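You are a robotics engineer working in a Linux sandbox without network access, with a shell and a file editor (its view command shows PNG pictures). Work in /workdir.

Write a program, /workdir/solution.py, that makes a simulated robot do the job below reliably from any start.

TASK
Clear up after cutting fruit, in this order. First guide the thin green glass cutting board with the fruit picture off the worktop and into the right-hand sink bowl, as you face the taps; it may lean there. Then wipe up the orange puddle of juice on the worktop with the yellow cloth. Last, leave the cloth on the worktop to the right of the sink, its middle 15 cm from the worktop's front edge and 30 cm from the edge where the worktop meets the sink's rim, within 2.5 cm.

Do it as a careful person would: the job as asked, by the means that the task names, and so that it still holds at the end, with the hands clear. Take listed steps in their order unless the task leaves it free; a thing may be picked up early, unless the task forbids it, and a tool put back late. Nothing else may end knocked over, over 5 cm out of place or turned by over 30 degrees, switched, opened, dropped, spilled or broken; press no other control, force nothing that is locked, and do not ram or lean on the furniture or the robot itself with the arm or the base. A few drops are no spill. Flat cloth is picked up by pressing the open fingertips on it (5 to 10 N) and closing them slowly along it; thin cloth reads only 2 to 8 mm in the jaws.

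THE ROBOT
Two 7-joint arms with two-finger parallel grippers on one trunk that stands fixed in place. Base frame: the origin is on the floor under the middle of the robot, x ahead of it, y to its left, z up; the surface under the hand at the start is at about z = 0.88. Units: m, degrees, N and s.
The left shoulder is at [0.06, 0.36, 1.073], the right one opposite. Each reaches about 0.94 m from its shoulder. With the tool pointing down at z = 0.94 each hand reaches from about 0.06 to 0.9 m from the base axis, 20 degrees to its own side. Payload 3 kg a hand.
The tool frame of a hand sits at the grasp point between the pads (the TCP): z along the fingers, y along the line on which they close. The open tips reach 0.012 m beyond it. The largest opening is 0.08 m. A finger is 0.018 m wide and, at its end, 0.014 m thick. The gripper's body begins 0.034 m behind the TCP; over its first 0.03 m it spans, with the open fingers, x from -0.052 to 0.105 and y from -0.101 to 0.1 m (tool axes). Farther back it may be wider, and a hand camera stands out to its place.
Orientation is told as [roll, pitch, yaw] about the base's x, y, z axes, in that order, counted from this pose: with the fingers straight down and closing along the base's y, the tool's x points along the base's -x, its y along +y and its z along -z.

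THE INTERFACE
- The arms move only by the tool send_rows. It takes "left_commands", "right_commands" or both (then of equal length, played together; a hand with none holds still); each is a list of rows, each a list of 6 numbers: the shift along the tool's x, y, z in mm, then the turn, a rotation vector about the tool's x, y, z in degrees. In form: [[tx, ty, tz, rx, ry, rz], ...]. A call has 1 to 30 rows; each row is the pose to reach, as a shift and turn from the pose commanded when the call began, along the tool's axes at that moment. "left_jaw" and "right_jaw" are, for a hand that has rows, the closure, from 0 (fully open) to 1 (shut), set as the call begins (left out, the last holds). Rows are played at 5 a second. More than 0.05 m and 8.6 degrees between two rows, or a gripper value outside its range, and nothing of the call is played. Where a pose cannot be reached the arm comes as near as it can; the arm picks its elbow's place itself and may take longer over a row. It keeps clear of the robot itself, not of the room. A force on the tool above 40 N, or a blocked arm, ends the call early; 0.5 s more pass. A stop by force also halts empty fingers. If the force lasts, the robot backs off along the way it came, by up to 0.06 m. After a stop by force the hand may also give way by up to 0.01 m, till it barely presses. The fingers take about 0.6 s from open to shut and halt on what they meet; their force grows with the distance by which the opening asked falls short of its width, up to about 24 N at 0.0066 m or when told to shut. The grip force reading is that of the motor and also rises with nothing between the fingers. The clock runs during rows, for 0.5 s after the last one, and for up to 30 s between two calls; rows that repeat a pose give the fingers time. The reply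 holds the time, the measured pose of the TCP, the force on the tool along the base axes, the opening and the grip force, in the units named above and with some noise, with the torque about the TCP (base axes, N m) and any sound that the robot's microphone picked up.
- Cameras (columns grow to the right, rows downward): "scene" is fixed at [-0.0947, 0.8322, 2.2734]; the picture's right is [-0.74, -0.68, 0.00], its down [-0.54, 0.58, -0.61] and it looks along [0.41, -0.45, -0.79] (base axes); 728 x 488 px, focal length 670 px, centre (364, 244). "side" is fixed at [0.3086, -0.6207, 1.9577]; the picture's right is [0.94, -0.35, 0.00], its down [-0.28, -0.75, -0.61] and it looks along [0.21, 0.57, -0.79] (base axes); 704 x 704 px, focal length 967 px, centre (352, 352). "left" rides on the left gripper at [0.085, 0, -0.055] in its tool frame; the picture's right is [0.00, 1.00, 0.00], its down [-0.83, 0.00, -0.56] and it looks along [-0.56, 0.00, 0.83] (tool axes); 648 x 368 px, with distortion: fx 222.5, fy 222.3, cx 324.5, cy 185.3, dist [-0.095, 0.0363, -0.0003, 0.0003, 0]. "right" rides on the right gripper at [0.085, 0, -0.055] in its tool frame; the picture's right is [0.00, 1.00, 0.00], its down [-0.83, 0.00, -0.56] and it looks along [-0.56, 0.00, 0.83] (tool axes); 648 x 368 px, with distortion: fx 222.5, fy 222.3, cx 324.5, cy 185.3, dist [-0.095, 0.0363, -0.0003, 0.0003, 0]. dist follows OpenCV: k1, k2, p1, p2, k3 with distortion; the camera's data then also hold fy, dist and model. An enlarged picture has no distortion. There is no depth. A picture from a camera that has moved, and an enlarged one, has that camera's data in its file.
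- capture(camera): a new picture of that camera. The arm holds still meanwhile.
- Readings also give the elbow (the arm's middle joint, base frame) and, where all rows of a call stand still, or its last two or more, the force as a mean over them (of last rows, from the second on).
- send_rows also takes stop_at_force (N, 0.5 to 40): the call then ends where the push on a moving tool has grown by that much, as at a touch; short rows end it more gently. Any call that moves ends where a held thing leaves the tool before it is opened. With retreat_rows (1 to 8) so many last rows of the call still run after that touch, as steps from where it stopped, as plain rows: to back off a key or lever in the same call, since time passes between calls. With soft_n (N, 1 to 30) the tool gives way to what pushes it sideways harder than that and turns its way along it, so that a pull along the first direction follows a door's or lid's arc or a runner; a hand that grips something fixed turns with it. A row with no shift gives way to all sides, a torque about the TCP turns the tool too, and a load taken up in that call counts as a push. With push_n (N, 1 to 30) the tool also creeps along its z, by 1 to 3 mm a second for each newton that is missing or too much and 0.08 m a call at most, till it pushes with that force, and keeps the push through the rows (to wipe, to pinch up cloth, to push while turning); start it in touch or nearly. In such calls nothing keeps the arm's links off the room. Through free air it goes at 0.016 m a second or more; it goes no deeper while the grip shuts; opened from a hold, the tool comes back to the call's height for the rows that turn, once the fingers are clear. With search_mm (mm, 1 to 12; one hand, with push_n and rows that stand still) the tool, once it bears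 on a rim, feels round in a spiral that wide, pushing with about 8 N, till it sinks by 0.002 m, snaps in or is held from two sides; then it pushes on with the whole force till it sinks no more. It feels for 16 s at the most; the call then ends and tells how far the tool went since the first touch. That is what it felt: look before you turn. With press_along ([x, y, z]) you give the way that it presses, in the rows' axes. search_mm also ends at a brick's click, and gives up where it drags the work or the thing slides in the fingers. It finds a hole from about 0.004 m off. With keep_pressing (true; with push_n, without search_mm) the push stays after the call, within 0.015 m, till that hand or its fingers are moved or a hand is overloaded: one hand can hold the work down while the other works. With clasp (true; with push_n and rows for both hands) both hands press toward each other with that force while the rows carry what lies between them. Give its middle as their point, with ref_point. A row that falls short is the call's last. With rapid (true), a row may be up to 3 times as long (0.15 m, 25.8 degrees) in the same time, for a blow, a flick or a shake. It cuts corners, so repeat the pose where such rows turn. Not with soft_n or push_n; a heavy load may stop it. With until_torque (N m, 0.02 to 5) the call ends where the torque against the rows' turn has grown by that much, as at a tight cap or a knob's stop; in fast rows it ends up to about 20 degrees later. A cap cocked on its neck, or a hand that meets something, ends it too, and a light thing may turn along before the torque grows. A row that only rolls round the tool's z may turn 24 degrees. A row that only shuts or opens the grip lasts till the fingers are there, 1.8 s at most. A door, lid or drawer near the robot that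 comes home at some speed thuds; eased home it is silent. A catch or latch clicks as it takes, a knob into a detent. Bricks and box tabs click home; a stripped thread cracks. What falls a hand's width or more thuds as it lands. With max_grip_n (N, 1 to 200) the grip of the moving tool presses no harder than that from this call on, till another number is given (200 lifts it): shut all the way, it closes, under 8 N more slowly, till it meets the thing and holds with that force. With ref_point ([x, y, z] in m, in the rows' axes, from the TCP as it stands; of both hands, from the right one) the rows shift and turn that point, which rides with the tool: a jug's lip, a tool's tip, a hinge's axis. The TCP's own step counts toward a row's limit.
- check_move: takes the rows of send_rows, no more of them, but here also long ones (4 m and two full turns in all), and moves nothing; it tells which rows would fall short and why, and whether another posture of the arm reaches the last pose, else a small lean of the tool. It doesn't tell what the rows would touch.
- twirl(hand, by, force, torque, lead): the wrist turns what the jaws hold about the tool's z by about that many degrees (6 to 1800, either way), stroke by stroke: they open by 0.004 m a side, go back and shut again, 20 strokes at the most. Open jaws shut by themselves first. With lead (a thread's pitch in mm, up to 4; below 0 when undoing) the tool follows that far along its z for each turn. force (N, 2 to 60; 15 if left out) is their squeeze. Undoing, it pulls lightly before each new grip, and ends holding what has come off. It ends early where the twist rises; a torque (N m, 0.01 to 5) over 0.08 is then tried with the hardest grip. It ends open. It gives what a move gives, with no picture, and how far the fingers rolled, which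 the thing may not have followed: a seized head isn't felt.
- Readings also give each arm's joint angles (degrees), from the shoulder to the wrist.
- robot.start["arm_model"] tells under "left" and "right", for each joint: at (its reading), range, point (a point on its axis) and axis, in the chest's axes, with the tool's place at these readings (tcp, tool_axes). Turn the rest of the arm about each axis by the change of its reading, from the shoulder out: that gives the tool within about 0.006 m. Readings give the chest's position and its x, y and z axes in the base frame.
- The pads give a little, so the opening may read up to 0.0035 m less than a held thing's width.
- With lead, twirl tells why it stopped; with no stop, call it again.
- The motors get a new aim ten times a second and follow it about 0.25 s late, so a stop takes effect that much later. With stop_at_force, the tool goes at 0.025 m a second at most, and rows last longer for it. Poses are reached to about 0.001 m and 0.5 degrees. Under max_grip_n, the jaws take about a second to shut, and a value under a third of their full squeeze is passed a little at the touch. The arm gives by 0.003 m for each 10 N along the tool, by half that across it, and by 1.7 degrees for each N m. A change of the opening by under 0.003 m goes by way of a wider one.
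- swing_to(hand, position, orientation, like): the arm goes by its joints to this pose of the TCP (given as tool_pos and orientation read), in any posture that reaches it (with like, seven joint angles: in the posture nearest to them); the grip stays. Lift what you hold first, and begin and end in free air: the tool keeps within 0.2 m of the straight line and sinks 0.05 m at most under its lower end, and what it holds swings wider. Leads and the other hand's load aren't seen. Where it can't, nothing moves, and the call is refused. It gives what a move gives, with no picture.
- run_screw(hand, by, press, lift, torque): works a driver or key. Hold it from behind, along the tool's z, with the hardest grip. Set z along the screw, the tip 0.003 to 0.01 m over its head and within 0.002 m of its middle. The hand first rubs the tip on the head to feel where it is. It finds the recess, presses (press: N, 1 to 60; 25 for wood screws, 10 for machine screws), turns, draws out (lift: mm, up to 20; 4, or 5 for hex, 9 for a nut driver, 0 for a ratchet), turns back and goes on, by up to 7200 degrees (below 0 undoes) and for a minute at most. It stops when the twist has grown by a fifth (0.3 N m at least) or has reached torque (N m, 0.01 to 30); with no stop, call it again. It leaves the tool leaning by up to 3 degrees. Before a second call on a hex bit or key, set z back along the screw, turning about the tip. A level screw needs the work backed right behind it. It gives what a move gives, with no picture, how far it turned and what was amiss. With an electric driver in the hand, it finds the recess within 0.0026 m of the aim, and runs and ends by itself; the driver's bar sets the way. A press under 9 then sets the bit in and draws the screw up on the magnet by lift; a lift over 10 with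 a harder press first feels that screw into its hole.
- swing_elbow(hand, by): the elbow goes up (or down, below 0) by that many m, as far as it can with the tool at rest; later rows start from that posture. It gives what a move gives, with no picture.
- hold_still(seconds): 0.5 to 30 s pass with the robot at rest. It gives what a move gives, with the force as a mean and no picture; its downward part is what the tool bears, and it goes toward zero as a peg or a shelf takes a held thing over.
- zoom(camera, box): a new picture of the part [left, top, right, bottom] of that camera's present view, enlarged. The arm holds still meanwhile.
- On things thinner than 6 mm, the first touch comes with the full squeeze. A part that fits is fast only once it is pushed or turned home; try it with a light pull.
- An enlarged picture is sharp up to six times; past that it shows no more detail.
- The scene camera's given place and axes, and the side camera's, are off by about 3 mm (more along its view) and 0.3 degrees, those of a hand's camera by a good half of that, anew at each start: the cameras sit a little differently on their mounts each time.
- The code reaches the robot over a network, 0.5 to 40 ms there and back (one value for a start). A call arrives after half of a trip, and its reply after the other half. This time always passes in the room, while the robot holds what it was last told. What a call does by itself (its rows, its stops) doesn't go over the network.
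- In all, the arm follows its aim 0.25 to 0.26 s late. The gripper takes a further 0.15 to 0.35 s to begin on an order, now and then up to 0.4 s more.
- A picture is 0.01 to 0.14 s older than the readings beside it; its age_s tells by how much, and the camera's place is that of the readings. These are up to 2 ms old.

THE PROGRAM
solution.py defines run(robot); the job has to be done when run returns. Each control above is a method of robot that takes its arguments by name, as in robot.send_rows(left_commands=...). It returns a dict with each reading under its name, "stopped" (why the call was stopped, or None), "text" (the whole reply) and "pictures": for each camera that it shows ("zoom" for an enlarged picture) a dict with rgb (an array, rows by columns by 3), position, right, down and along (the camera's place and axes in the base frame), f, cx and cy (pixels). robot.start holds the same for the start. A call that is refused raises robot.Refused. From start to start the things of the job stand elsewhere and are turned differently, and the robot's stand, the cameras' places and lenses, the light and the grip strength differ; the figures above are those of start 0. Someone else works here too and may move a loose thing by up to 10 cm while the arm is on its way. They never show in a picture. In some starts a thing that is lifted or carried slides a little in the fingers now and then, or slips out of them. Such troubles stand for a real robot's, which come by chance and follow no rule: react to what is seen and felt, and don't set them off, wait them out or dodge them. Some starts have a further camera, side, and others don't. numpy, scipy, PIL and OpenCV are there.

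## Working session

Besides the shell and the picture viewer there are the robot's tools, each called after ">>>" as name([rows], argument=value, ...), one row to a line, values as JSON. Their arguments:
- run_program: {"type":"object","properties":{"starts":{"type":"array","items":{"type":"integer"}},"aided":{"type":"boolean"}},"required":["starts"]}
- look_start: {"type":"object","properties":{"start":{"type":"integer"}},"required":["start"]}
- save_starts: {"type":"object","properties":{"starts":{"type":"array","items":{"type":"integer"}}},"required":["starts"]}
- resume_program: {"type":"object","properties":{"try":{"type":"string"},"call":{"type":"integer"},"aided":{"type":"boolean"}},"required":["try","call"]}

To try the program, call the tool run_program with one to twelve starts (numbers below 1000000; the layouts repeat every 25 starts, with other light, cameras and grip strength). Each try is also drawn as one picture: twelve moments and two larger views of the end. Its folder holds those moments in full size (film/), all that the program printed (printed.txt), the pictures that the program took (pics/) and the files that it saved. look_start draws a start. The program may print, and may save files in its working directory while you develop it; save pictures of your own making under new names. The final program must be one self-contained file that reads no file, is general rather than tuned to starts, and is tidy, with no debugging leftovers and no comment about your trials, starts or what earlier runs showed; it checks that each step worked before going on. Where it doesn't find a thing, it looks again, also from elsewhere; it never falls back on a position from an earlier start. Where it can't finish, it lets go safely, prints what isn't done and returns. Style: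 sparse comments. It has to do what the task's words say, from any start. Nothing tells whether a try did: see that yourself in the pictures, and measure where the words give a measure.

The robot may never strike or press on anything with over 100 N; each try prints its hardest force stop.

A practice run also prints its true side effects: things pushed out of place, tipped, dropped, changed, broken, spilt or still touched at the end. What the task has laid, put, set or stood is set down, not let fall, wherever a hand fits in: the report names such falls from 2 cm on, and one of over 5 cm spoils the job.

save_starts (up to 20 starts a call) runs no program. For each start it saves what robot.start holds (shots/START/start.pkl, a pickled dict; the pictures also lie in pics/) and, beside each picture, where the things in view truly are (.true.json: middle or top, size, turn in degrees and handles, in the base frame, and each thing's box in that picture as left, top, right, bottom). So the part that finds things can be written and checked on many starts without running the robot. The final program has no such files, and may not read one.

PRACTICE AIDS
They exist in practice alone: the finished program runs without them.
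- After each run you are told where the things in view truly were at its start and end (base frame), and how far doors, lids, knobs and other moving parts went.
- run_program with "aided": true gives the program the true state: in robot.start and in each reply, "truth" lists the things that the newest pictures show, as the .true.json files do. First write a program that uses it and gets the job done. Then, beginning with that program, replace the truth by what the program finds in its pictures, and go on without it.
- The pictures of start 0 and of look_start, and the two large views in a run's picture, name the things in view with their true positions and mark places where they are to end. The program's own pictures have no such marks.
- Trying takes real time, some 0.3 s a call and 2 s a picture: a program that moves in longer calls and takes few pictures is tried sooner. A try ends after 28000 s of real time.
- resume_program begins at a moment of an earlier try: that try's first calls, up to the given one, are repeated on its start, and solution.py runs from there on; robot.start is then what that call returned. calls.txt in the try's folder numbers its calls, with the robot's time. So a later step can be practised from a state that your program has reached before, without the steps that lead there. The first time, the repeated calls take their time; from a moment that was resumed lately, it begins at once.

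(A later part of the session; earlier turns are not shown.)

View /workdir/pics/m_scene.png

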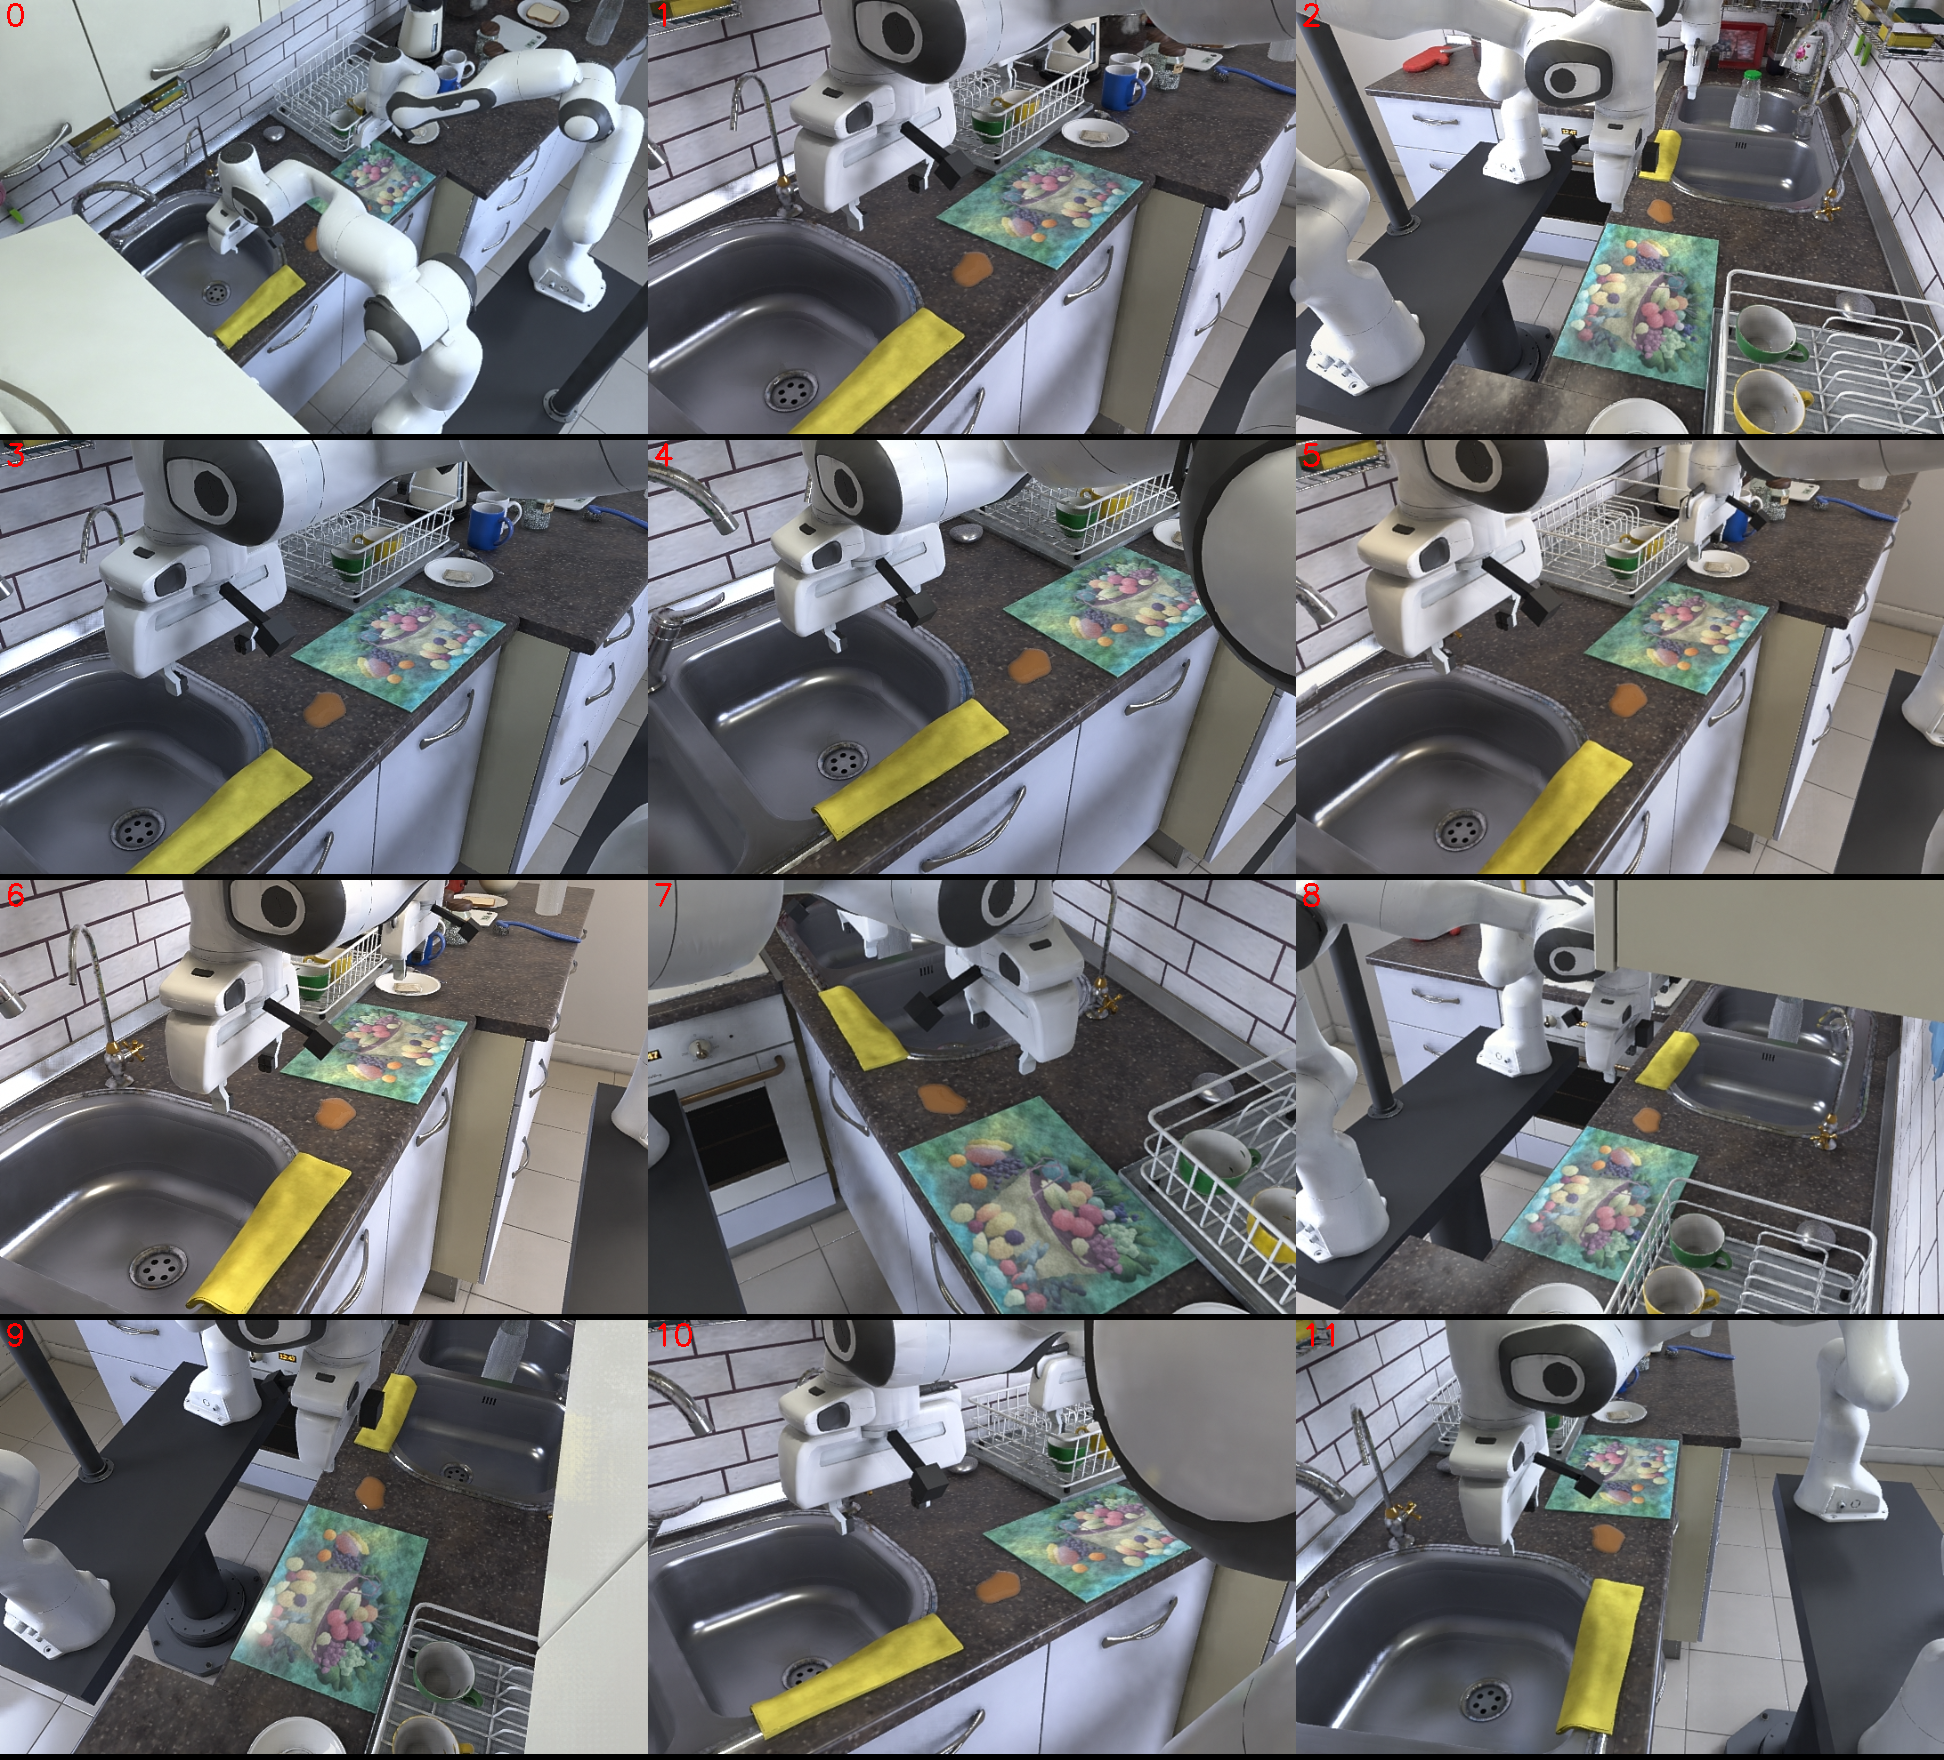

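View /workdir/pics/m_left.png

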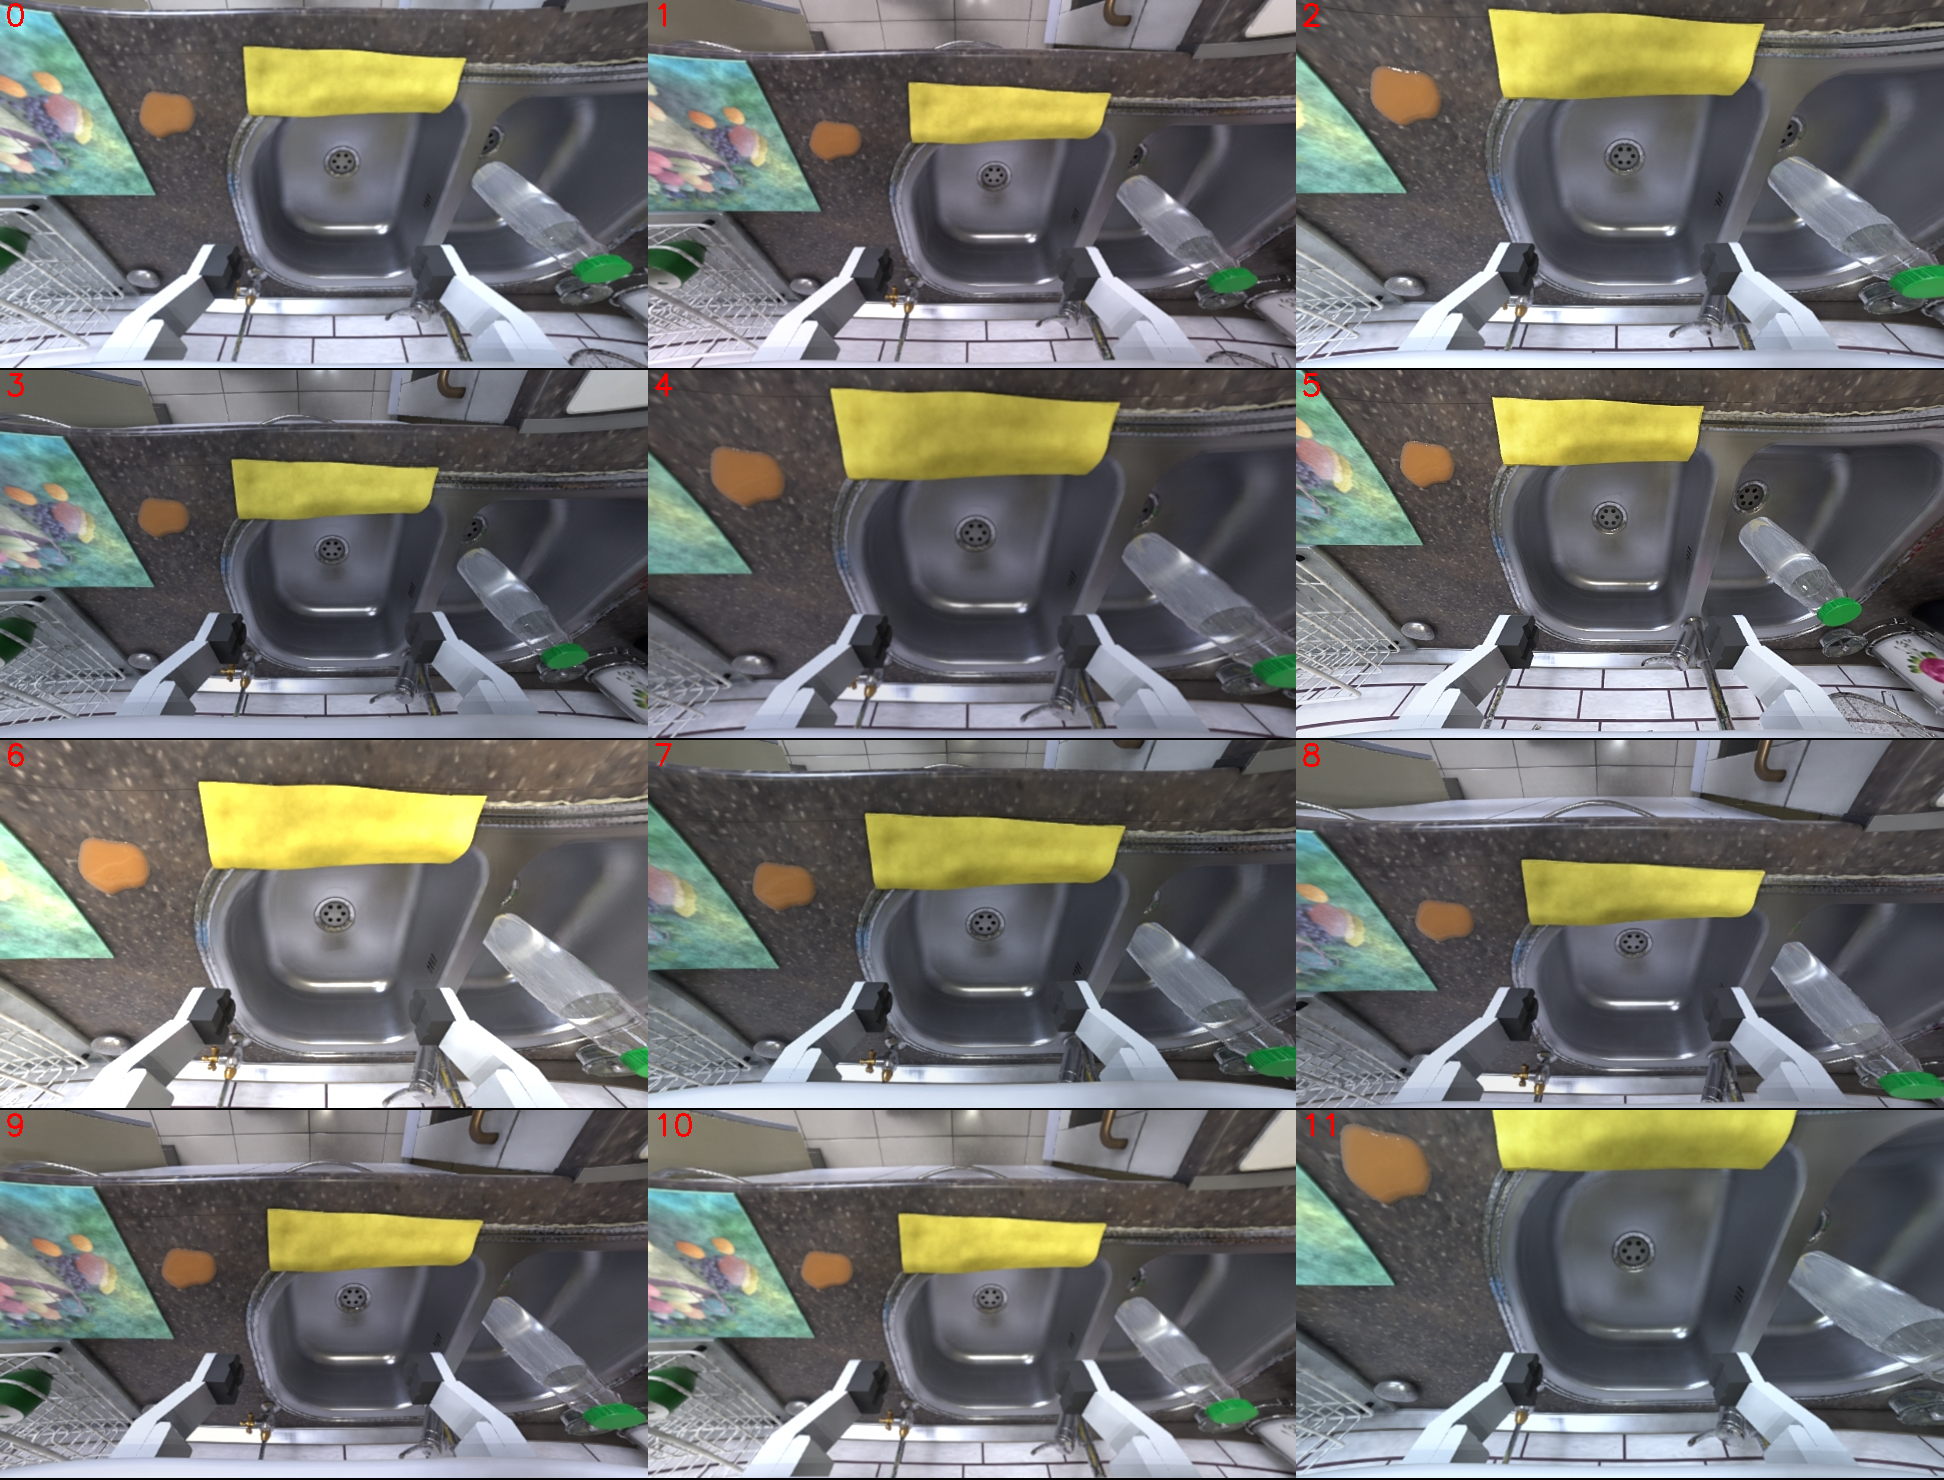

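View /workdir/pics/m_right.png

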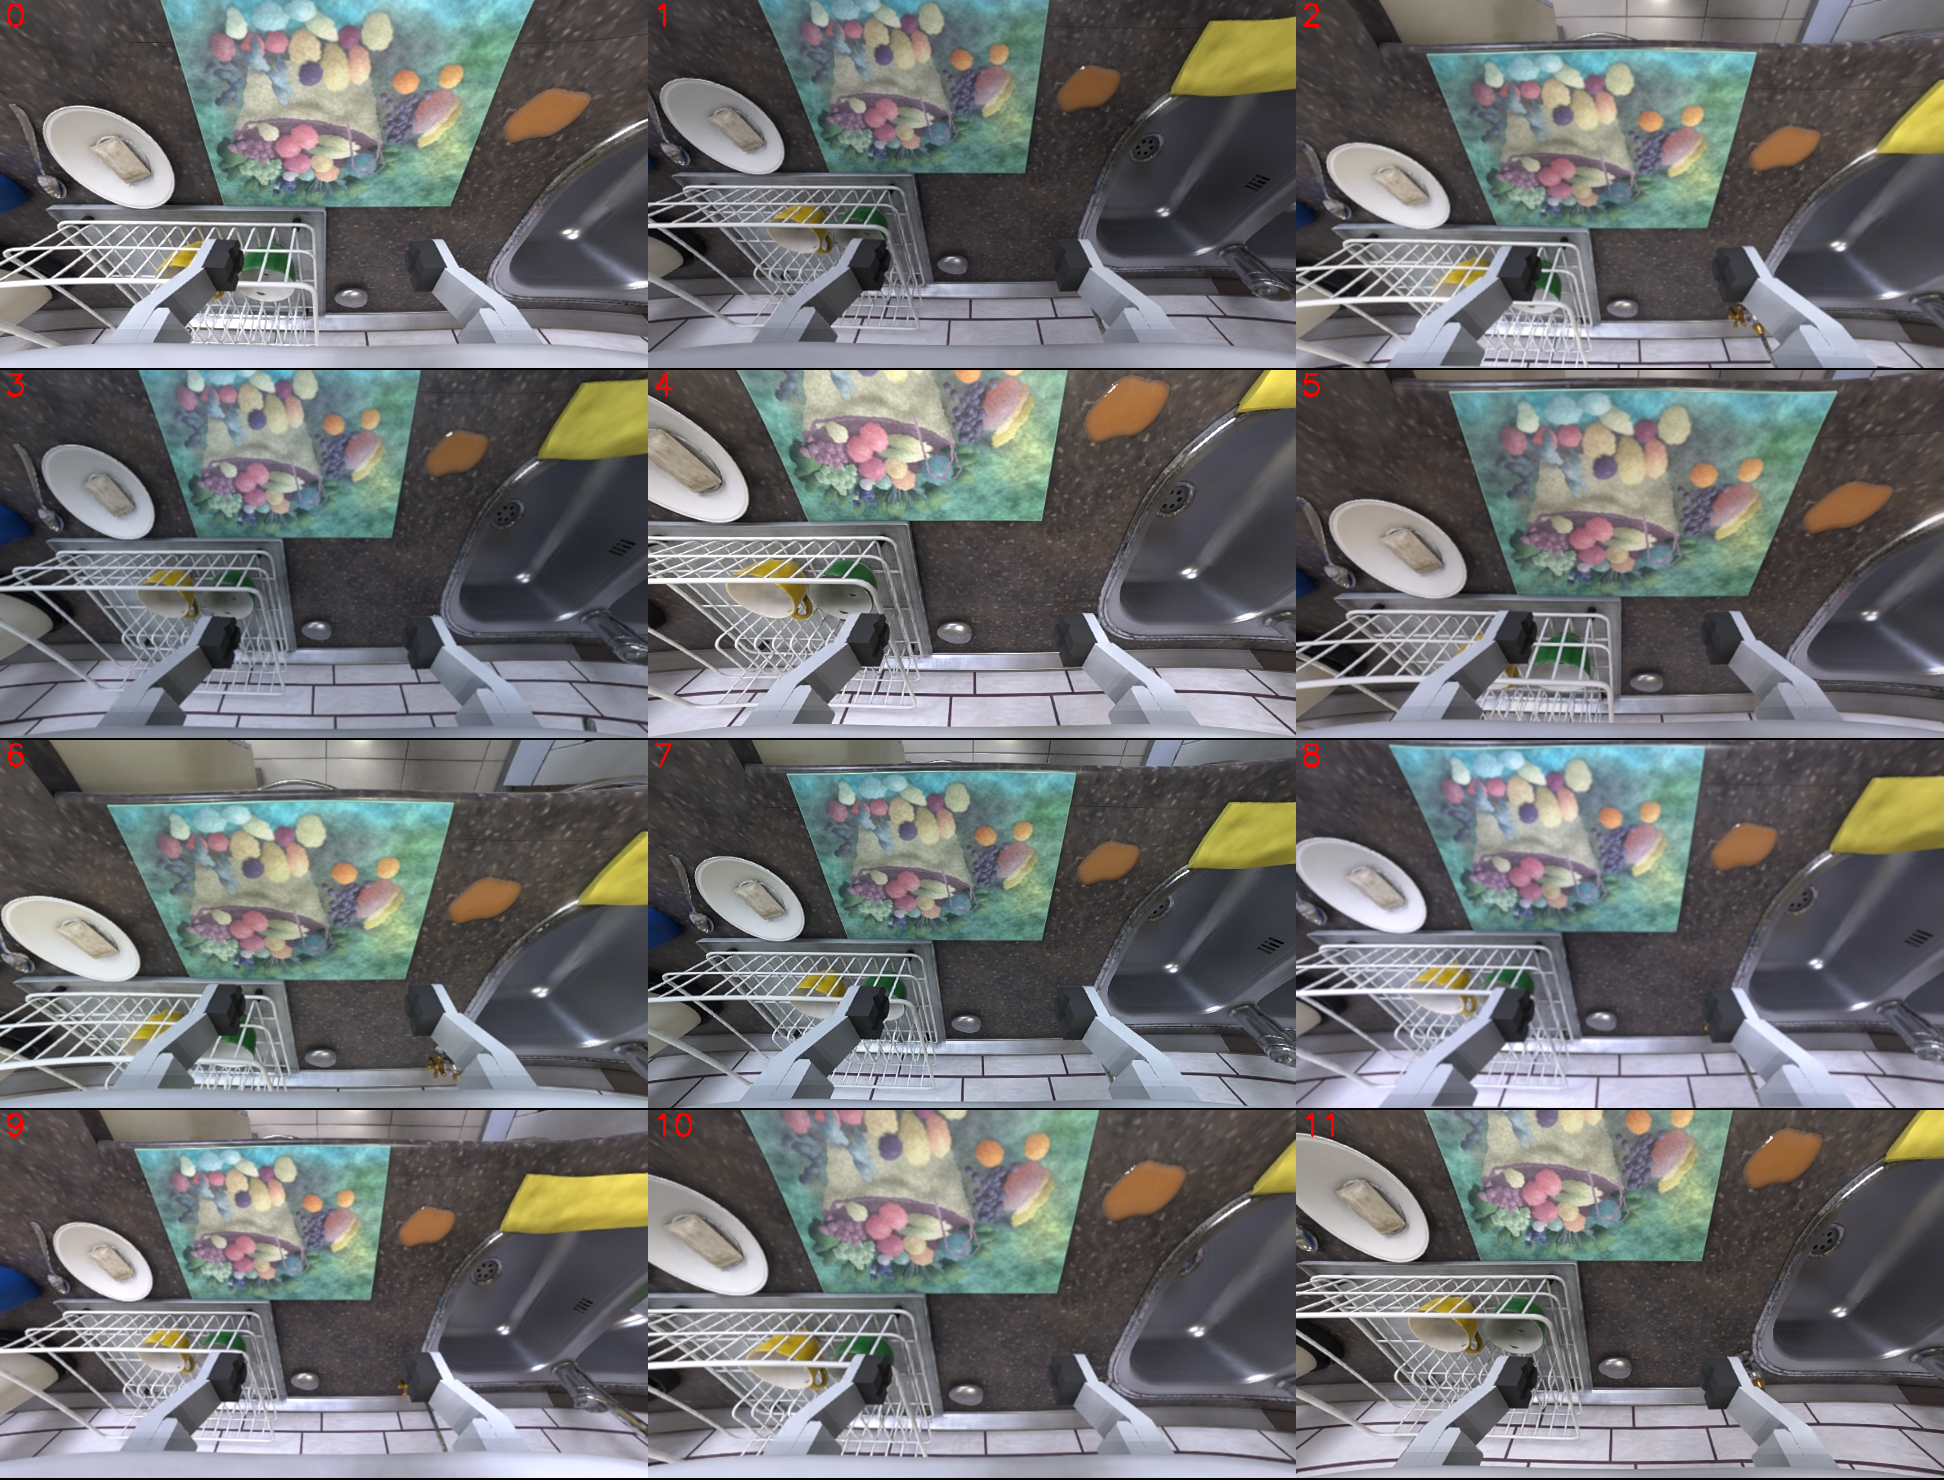

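```bash
cd /workdir
cat > vis.py <<'E'
import numpy as np,cv2,pickle,json
def project(p,P):
    d=np.asarray(P,float)-np.asarray(p['position'])
    z=d@np.asarray(p['along']); x=d@np.asarray(p['right'])/z; y=d@np.asarray(p['down'])/z
    ok=z>0.02
    if p.get('dist') is not None:
        k1,k2,p1,p2,k3=p['dist']; r2=x*x+y*y; g=1+k1*r2+k2*r2**2+k3*r2**3
        ok&=r2<3.3
        x,y=x*g+2*p1*x*y+p2*(r2+2*x*x),y*g+p1*(r2+2*y*y)+2*p2*x*y
    return np.where(ok,p['cx']+p['f']*x,-1e4),np.where(ok,p['cy']+p.get('fy',p['f'])*y,-1e4)
def ortho(p,x0,x1,y0,y1,z=0.88,res=0.001,grid=True):
    xs=np.arange(x1,x0,-res); ys=np.arange(y1,y0,-res)
    X,Y=np.meshgrid(xs,ys,indexing='ij')
    u,v=project(p,np.stack([X,Y,np.full_like(X,z)],-1))
    im=cv2.remap(np.ascontiguousarray(p['rgb'][:,:,::-1]),(u-.5).astype('f4'),(v-.5).astype('f4'),cv2.INTER_CUBIC)
    if grid:
        for x in np.arange(np.ceil(x0*20)/20,x1,0.05):
            r=int(round((x1-x)/res)); im[r:r+1,::6]=(0,255,255); cv2.putText(im,'%.2f'%x,(0,r),0,.4,(0,255,255))
        for y in np.arange(np.ceil(y0*20)/20,y1,0.05):
            c=int(round((y1-y)/res)); im[::6,c:c+1]=(0,255,255); cv2.putText(im,'%.2f'%y,(c,12),0,.4,(0,255,255))
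    return im
def load(path):
    p=json.load(open(path.replace('.png','.json'))); p['rgb']=cv2.imread(path)[:,:,::-1].copy(); return p
E
python3 -c "
from vis import *
st=pickle.load(open('shots/0/start.pkl','rb'))
a=ortho(st['pictures']['side'],0.35,1.1,-0.5,0.8)
b=ortho(st['pictures']['left'],0.35,1.1,-0.5,0.8)
cv2.imwrite('pics/o.png',np.vstack([a,b]))
"
```

```text
(no output)
```

View /workdir/pics/o.png

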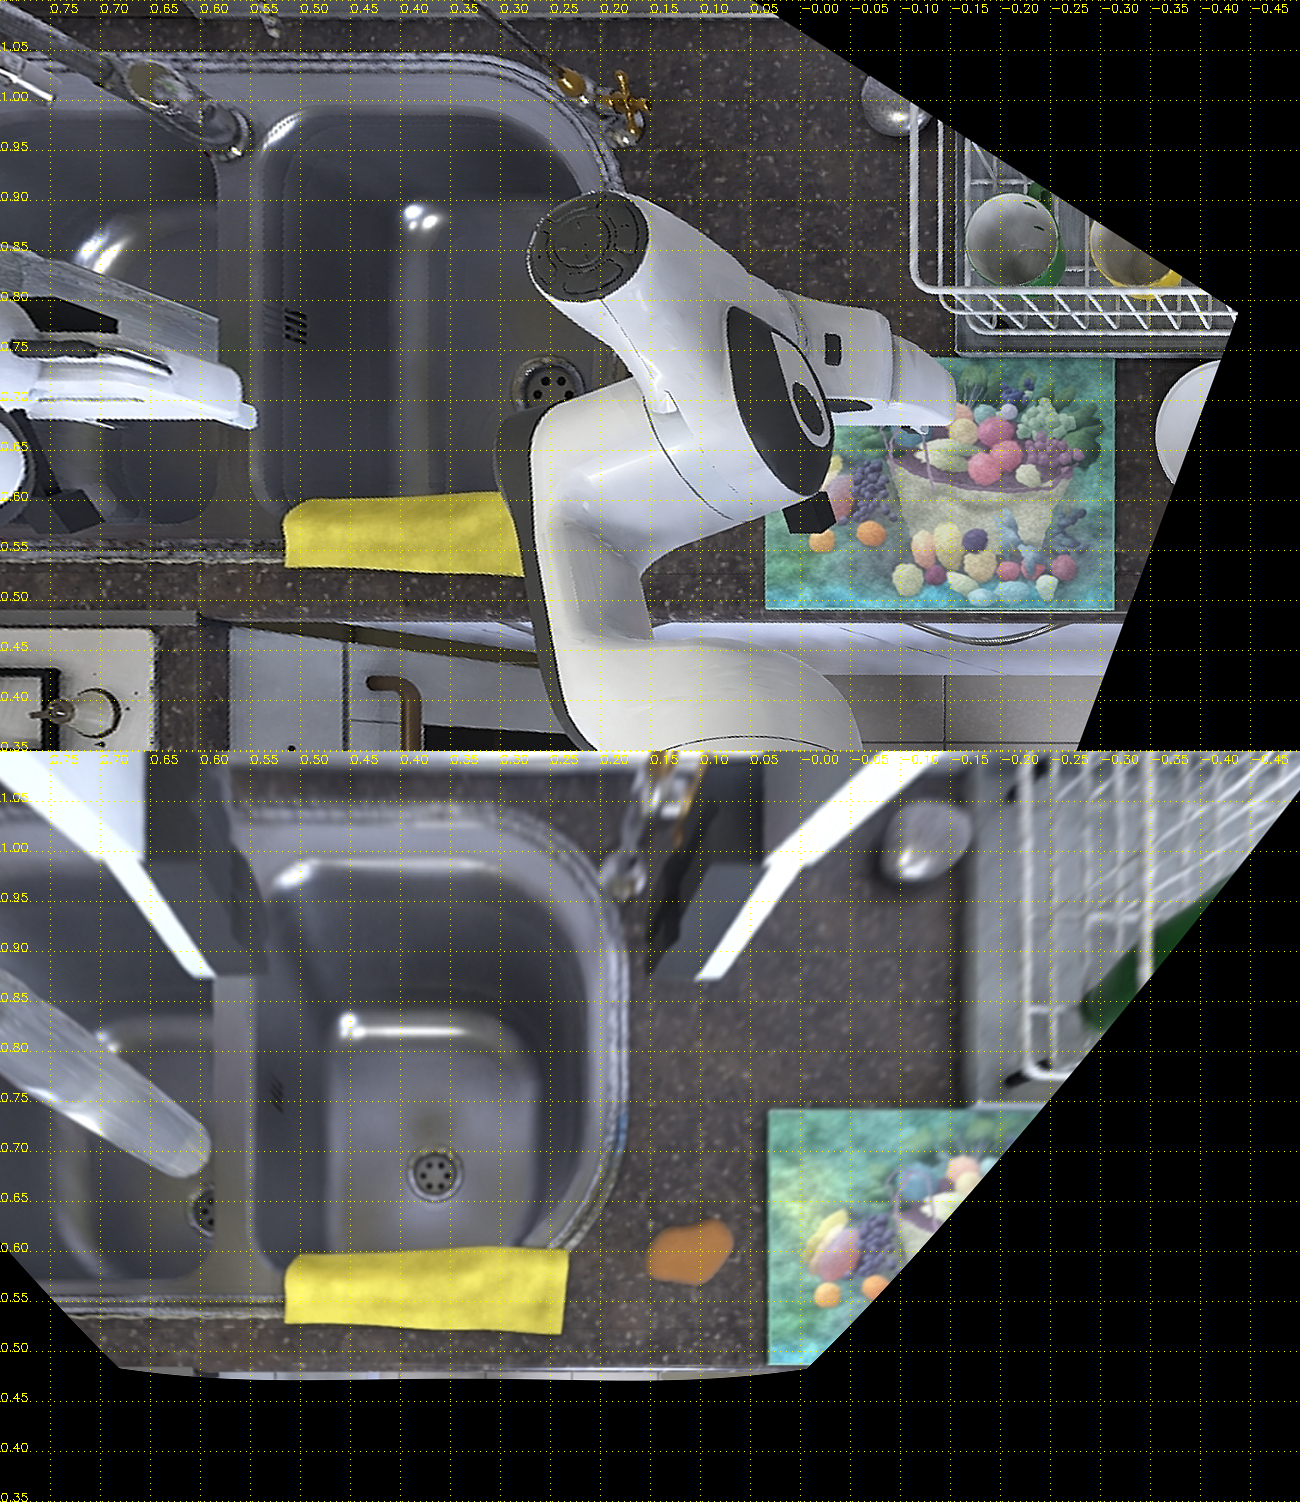

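```bash
cd /workdir && cat > lib0.py <<'E'
import numpy as np
import cv2
from scipy.spatial.transform import Rotation as Rot, Slerp

DOWN = np.diag([-1.0, 1.0, -1.0])


def pose_rot(roll=0.0, pitch=0.0, yaw=0.0):
    return Rot.from_euler("xyz", [roll, pitch, yaw], degrees=True).as_matrix() @ DOWN


def rpy_of(R):
    return Rot.from_matrix(R @ DOWN).as_euler("xyz", degrees=True)


def turn(axis, deg):
    return Rot.from_rotvec(np.asarray(axis, float) * np.radians(deg)).as_matrix()


class Arm:
    def __init__(self, bot, name):
        self.bot, self.name = bot, name
        self.sync()

    def read(self, key):
        return self.bot.last[self.name + "_" + key]

    @property
    def pos(self):
        return np.array(self.read("tool_pos"), float)

    @property
    def rot(self):
        return pose_rot(*self.read("orientation"))

    @property
    def force(self):
        return np.array(self.read("ft_force"), float)

    def sync(self):
        self.p, self.R = self.pos, self.rot

    def rows(self, poses):
        return [[float(v) for v in np.r_[self.R.T @ (p - self.p) * 1000, Rot.from_matrix(self.R.T @ R).as_rotvec(degrees=True)]] for p, R in poses]

    def line(self, p, R=None, step=0.03, deg=6.0, start=None):
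        p0, R0 = start or (self.p, self.R)
        p = np.asarray(p, float)
        R = R0 if R is None else R
        w = Rot.from_matrix(R0.T @ R).as_rotvec()
        n = max(1, int(np.ceil(max(np.linalg.norm(p - p0) / step, np.degrees(np.linalg.norm(w)) / deg))))
        return [(p0 + (p - p0) * k / n, R0 @ Rot.from_rotvec(w * k / n).as_matrix()) for k in range(1, n + 1)]

    def play(self, poses, jaw=None, **kw):
        for i in range(0, len(poses), 30):
            part = poses[i:i + 30]
            args = dict(kw)
            args[self.name + "_commands"] = self.rows(part)
            if jaw is not None:
                args[self.name + "_jaw"] = jaw
            r = self.bot.call("send_rows", **args)
            if r["stopped"] or "push_n" in kw or "soft_n" in kw:
                self.sync()
            else:
                self.p, self.R = part[-1]
            if r["stopped"]:
                break
        return r

    def go(self, p, R=None, step=0.03, deg=6.0, **kw):
        return self.play(self.line(p, R, step, deg), **kw)

    def grip(self, jaw, n=4, **kw):
        return self.play([(self.p, self.R)] * n, jaw=jaw, **kw)


class Bot:
    def __init__(self, robot):
        self.robot = robot
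        self.last = dict(robot.start)
        self.n = 0
        self.verbose = True
        self.left, self.right = Arm(self, "left"), Arm(self, "right")

    def call(self, name, **kw):
        r = getattr(self.robot, name)(**kw)
        self.last.update(r)
        self.n += 1
        if self.verbose and name not in ('capture', 'zoom'):
            hs = [h for h in ('left', 'right') if h + '_commands' in kw or kw.get('hand') == h] or ['left', 'right']
            extra = [l for l in r['text'].split('\n') if not l.startswith(('left_', 'right_', 'chest', 't:'))]
            for h in hs:
                print(self.n, name[:6], 't=%.1f' % self.last['t'], h[0], *[self.last.get(h + '_' + k) for k in ('tool_pos', 'orientation', 'ft_force', 'torque', 'finger_gap', 'grasp_force')], extra)
        return r

    def shot(self, cam):
        return self.call('capture', camera=cam)['pictures'][cam]

    def truth(self, name):
        for t in self.last.get('truth', []):
            if t['name'] == name:
                return t
E
cat > e1.py <<'E'
def run(robot):
    b = Bot(robot)
    print([m for m in dir(robot) if not m.startswith('_')])
    print(type(robot.start['truth']), str(robot.start['truth'])[:300])
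    L, R = b.left, b.right
    c = np.array(b.truth('right sink bowl')['top'])
    r = L.go([c[0]-0.02, c[1], 1.12], pose_rot(0, 34, 0))
    print(r['text']); print(r.keys())
    b.shot('left')
    L.go([c[0]-0.06, c[1], 1.0], pose_rot(0, 0, 0), jaw=1)
    for dx, dy in [(0, 0), (-0.10, 0), (0.1, 0)]:
        L.go([c[0]+dx, c[1]+dy, 0.80])
        L.go([c[0]+dx, c[1]+dy, 0.70], step=0.005, stop_at_force=3)
        L.go([c[0]+dx, c[1]+dy, 0.80])
    L.go([c[0]-0.06, c[1], 1.0])
    for x, y in [(0.75, 0.12), (0.75, 0.175), (0.75, 0.19), (0.75, 0.205), (0.75, 0.22), (0.75, 0.235), (0.75, 0.54), (0.75, 0.555), (0.75, 0.57)]:
        L.go([x, y, 0.91])
        L.go([x, y, 0.862], step=0.004, stop_at_force=2)
        L.go([x, y, 0.91])
    L.go([0.6, 0.35, 1.1])
    B = np.array(b.truth('glass cutting board')['centre'])
    R.go([B[0]+0.04, B[1], 0.92], jaw=0.0)
    R.go([B[0]+0.04, B[1], 0.88], step=0.004, stop_at_force=3)
    R.grip(0.0, n=5, push_n=12)
    for i in range(4):
        R.go(R.p + [-0.015, 0, 0], step=0.005, push_n=12)
    R.go(R.p + [0, 0, 0.15])
    b.shot('right'); b.shot('side')
    print(b.truth('glass cutting board'))
E
cat lib0.py e1.py > solution.py
```

```text
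(no output)
```

>>> run_program(starts=[0], aided=true)

```text
start 0: the program ran to its end; ended at 73 s after 51 calls; force stops 2, the hardest at 59 N; side effects: yellow cloth was laid on the spill, not wiped over it; picture: runs/002_start0/film.png
truly, at the start (base frame, m): glass cutting board middle [0.615, -0.141, 0.882], turned -90.0 degrees; right sink bowl top [0.782, 0.396, 0.727], turned -90.0 degrees; dish cloth middle [0.563, 0.371, 0.882]; sink side worktop top [0.65, -0.12, 0.88], turned -90.0 degrees; teacup middle [0.825, -0.25, 0.939], turned -20.0 degrees; teacup middle [0.825, -0.355, 0.939], turned 25.0 degrees; tea bag middle [0.658, -0.435, 0.891]; saucer middle [0.658, -0.435, 0.89], turned -90.0 degrees; tap spout middle [0.918, 0.523, 1.149], turned to 0.0 degrees (shut 0.0, open -100.0); tap lever middle [0.926, 0.489, 0.995], turned to -0.0 degrees (shut 0.0, open 25.0); dish rack middle [0.908, -0.38, 0.946], turned -90.0 degrees; drip tray middle [0.908, -0.38, 0.886], turned -90.0 degrees; tap heat dial middle [0.944, 0.523, 0.976], turned to 0.0 degrees (shut -40.0, open 40.0); steel wool pad middle [0.987, -0.103, 0.893]; teaspoon middle [0.655, -0.545, 0.887], turned -18.0 degrees; sponge middle [1.012, 0.244, 1.262]
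truly, at the end (base frame, m): glass cutting board middle [0.557, -0.141, 0.882], turned -90.0 degrees; right sink bowl top [0.782, 0.396, 0.727], turned -90.0 degrees; dish cloth middle [0.562, 0.371, 0.882]; sink side worktop top [0.65, -0.12, 0.88], turned -90.0 degrees; teacup middle [0.825, -0.25, 0.939], turned -20.0 degrees; teacup middle [0.825, -0.355, 0.939], turned 25.0 degrees; tea bag middle [0.658, -0.435, 0.891]; saucer middle [0.658, -0.435, 0.89], turned -90.0 degrees; tap spout middle [0.918, 0.523, 1.149], turned to 0.0 degrees (shut 0.0, open -100.0); tap lever middle [0.926, 0.489, 0.995], turned to -0.0 degrees (shut 0.0, open 25.0); tap heat dial middle [0.944, 0.523, 0.976], turned to 0.0 degrees (shut -40.0, open 40.0); dish rack middle [0.908, -0.38, 0.946], turned -90.0 degrees; steel wool pad middle [0.987, -0.103, 0.893]; drip tray middle [0.908, -0.38, 0.886], turned -90.0 degrees; teaspoon middle [0.655, -0.545, 0.887], turned -18.0 degrees
truly, parts that move: tap spout turns from 0 (shut) to -100 (open) degrees: 0 at the start, 0 to 0 on the way, 0 at the end; tap lever turns from 0 (shut) to 25 (open) degrees: -0 at the start, -0 to -0 on the way, -0 at the end; tap heat dial turns from -40 (shut) to 40 (open) degrees: 0 at the start, 0 to 0 on the way, 0 at the end; filter tap handle turns from 0 (shut) to 90 (open) degrees: 0 at the start, 0 to 0 on the way, 0 at the end; sink cupboard door turns from 0 (shut) to 100 (open) degrees: 0 at the start, 0 to 0 on the way, 0 at the end; right burner knob turns from 0 (shut) to 180 (open) degrees: 0 at the start, 0 to 0 on the way, 0 at the end; pan cupboard door turns from 0 (shut) to 95 (open) degrees: 0 at the start, 0 to 0 on the way, 0 at the end
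got"]
40 send_r t=57.6 l [0.7491, 0.5705, 0.9093] [-0.1, -10.2, 0.0] [0.0, 0.1, 0.0] [0.0, 0.02, -0.02] 0.0002 0.1 ["left joints allow a turn about the tool's z of: [220.0, -160.0]", 'stops so far: 2, the hardest at 59 N']
41 send_r t=60.3 l [0.5996, 0.3511, 1.0987] [0.0, -10.3, 0.1] [0.4, 0.8, -0.2] [-0.03, 0.01, 0.01] 0.0002 0.0 ["left joints allow a turn about the tool's z of: [210.0, -120.0]", 'stops so far: 2, the hardest at 59 N']
42 send_r t=62.0 r [0.6529, -0.1404, 0.9211] [0.0, 0.0, 0.0] [0.0, 0.2, 1.0] [0.0, -0.02, 0.02] 0.0801 0.0 ["right joints allow a turn about the tool's z of: [130.0, -260.0]", 'stops so far: 2, the hardest at 59 N']
43 send_r t=64.3 r [0.6543, -0.1413, 0.8963] [0.0, 0.0, 0.0] [-0.2, -1.2, 0.7] [0.0, -0.01, -0.02] 0.0801 0.1 ["right joints allow a turn about the tool's z of: [130.0, -260.0]", 'stops so far: 2, the hardest at 59 N', "stopped in row 8 (right hand): the force on the tool changed by as much as was asked; the commanded pose now lies on the row's line, as far along as the tool got"]
44 send_r t=65.8 r [0.6544, -0.1412, 0.8963] [0.0, 0.0, 0.0] [-4.3, -1.4, 12.5] [0.01, 0.13, 0.01] 0.08 0.0 ["right joints allow a turn about the tool's z of: [130.0, -260.0]", 'stops so far: 2, the hardest at 59 N']
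45 send_r t=67.2 r [0.6428, -0.1407, 0.8963] [0.0, -0.5, 0.0] [5.4, 0.2, 11.1] [-0.08, 0.03, 0.04] 0.0801 0.0 ["right joints allow a turn about the tool's z of: [130.0, -260.0]", 'stops so far: 2, the hardest at 59 N']
46 send_r t=68.5 r [0.6276, -0.1403, 0.8963] [0.0, -0.5, 0.1] [5.7, 0.6, 14.4] [-0.09, 0.04, 0.04] 0.0801 0.1 ["right joints allow a turn about the tool's z of: [130.0, -260.0]", 'stops so far: 2, the hardest at 59 N']
47 send_r t=69.8 r [0.6118, -0.1402, 0.8962] [0.0, -0.3, 0.1] [2.3, 0.9, 12.3] [-0.08, 0.08, 0.03] 0.0801 0.0 ["right joints allow a turn about the tool's z of: [130.0, -270.0]", 'stops so far: 2, the hardest at 59 N']
48 send_r t=71.2 r [0.5971, -0.1405, 0.8961] [0.0, -0.4, 0.0] [4.4, -0.6, 11.8] [-0.1, 0.06, 0.04] 0.08 0.1 ["right joints allow a turn about the tool's z of: [100.0, -270.0]", 'stops so far: 2, the hardest at 59 N']
49 send_r t=72.9 r [0.5939, -0.1416, 1.0383] [0.0, 0.0, 0.0] [0.2, -0.4, 0.2] [-0.02, 0.02, 0.01] 0.0801 0.1 ["right joints allow a turn about the tool's z of: [90.0, -230.0]", 'stops so far: 2, the hardest at 59 N']
{'name': 'glass cutting board', 'centre': [0.557, -0.141, 0.882], 'size': [0.349, 0.252, 0.004], 'yaw': -90.0, 'tilt': 0, 'foot_top_z': [0.88, 0.884]}
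```

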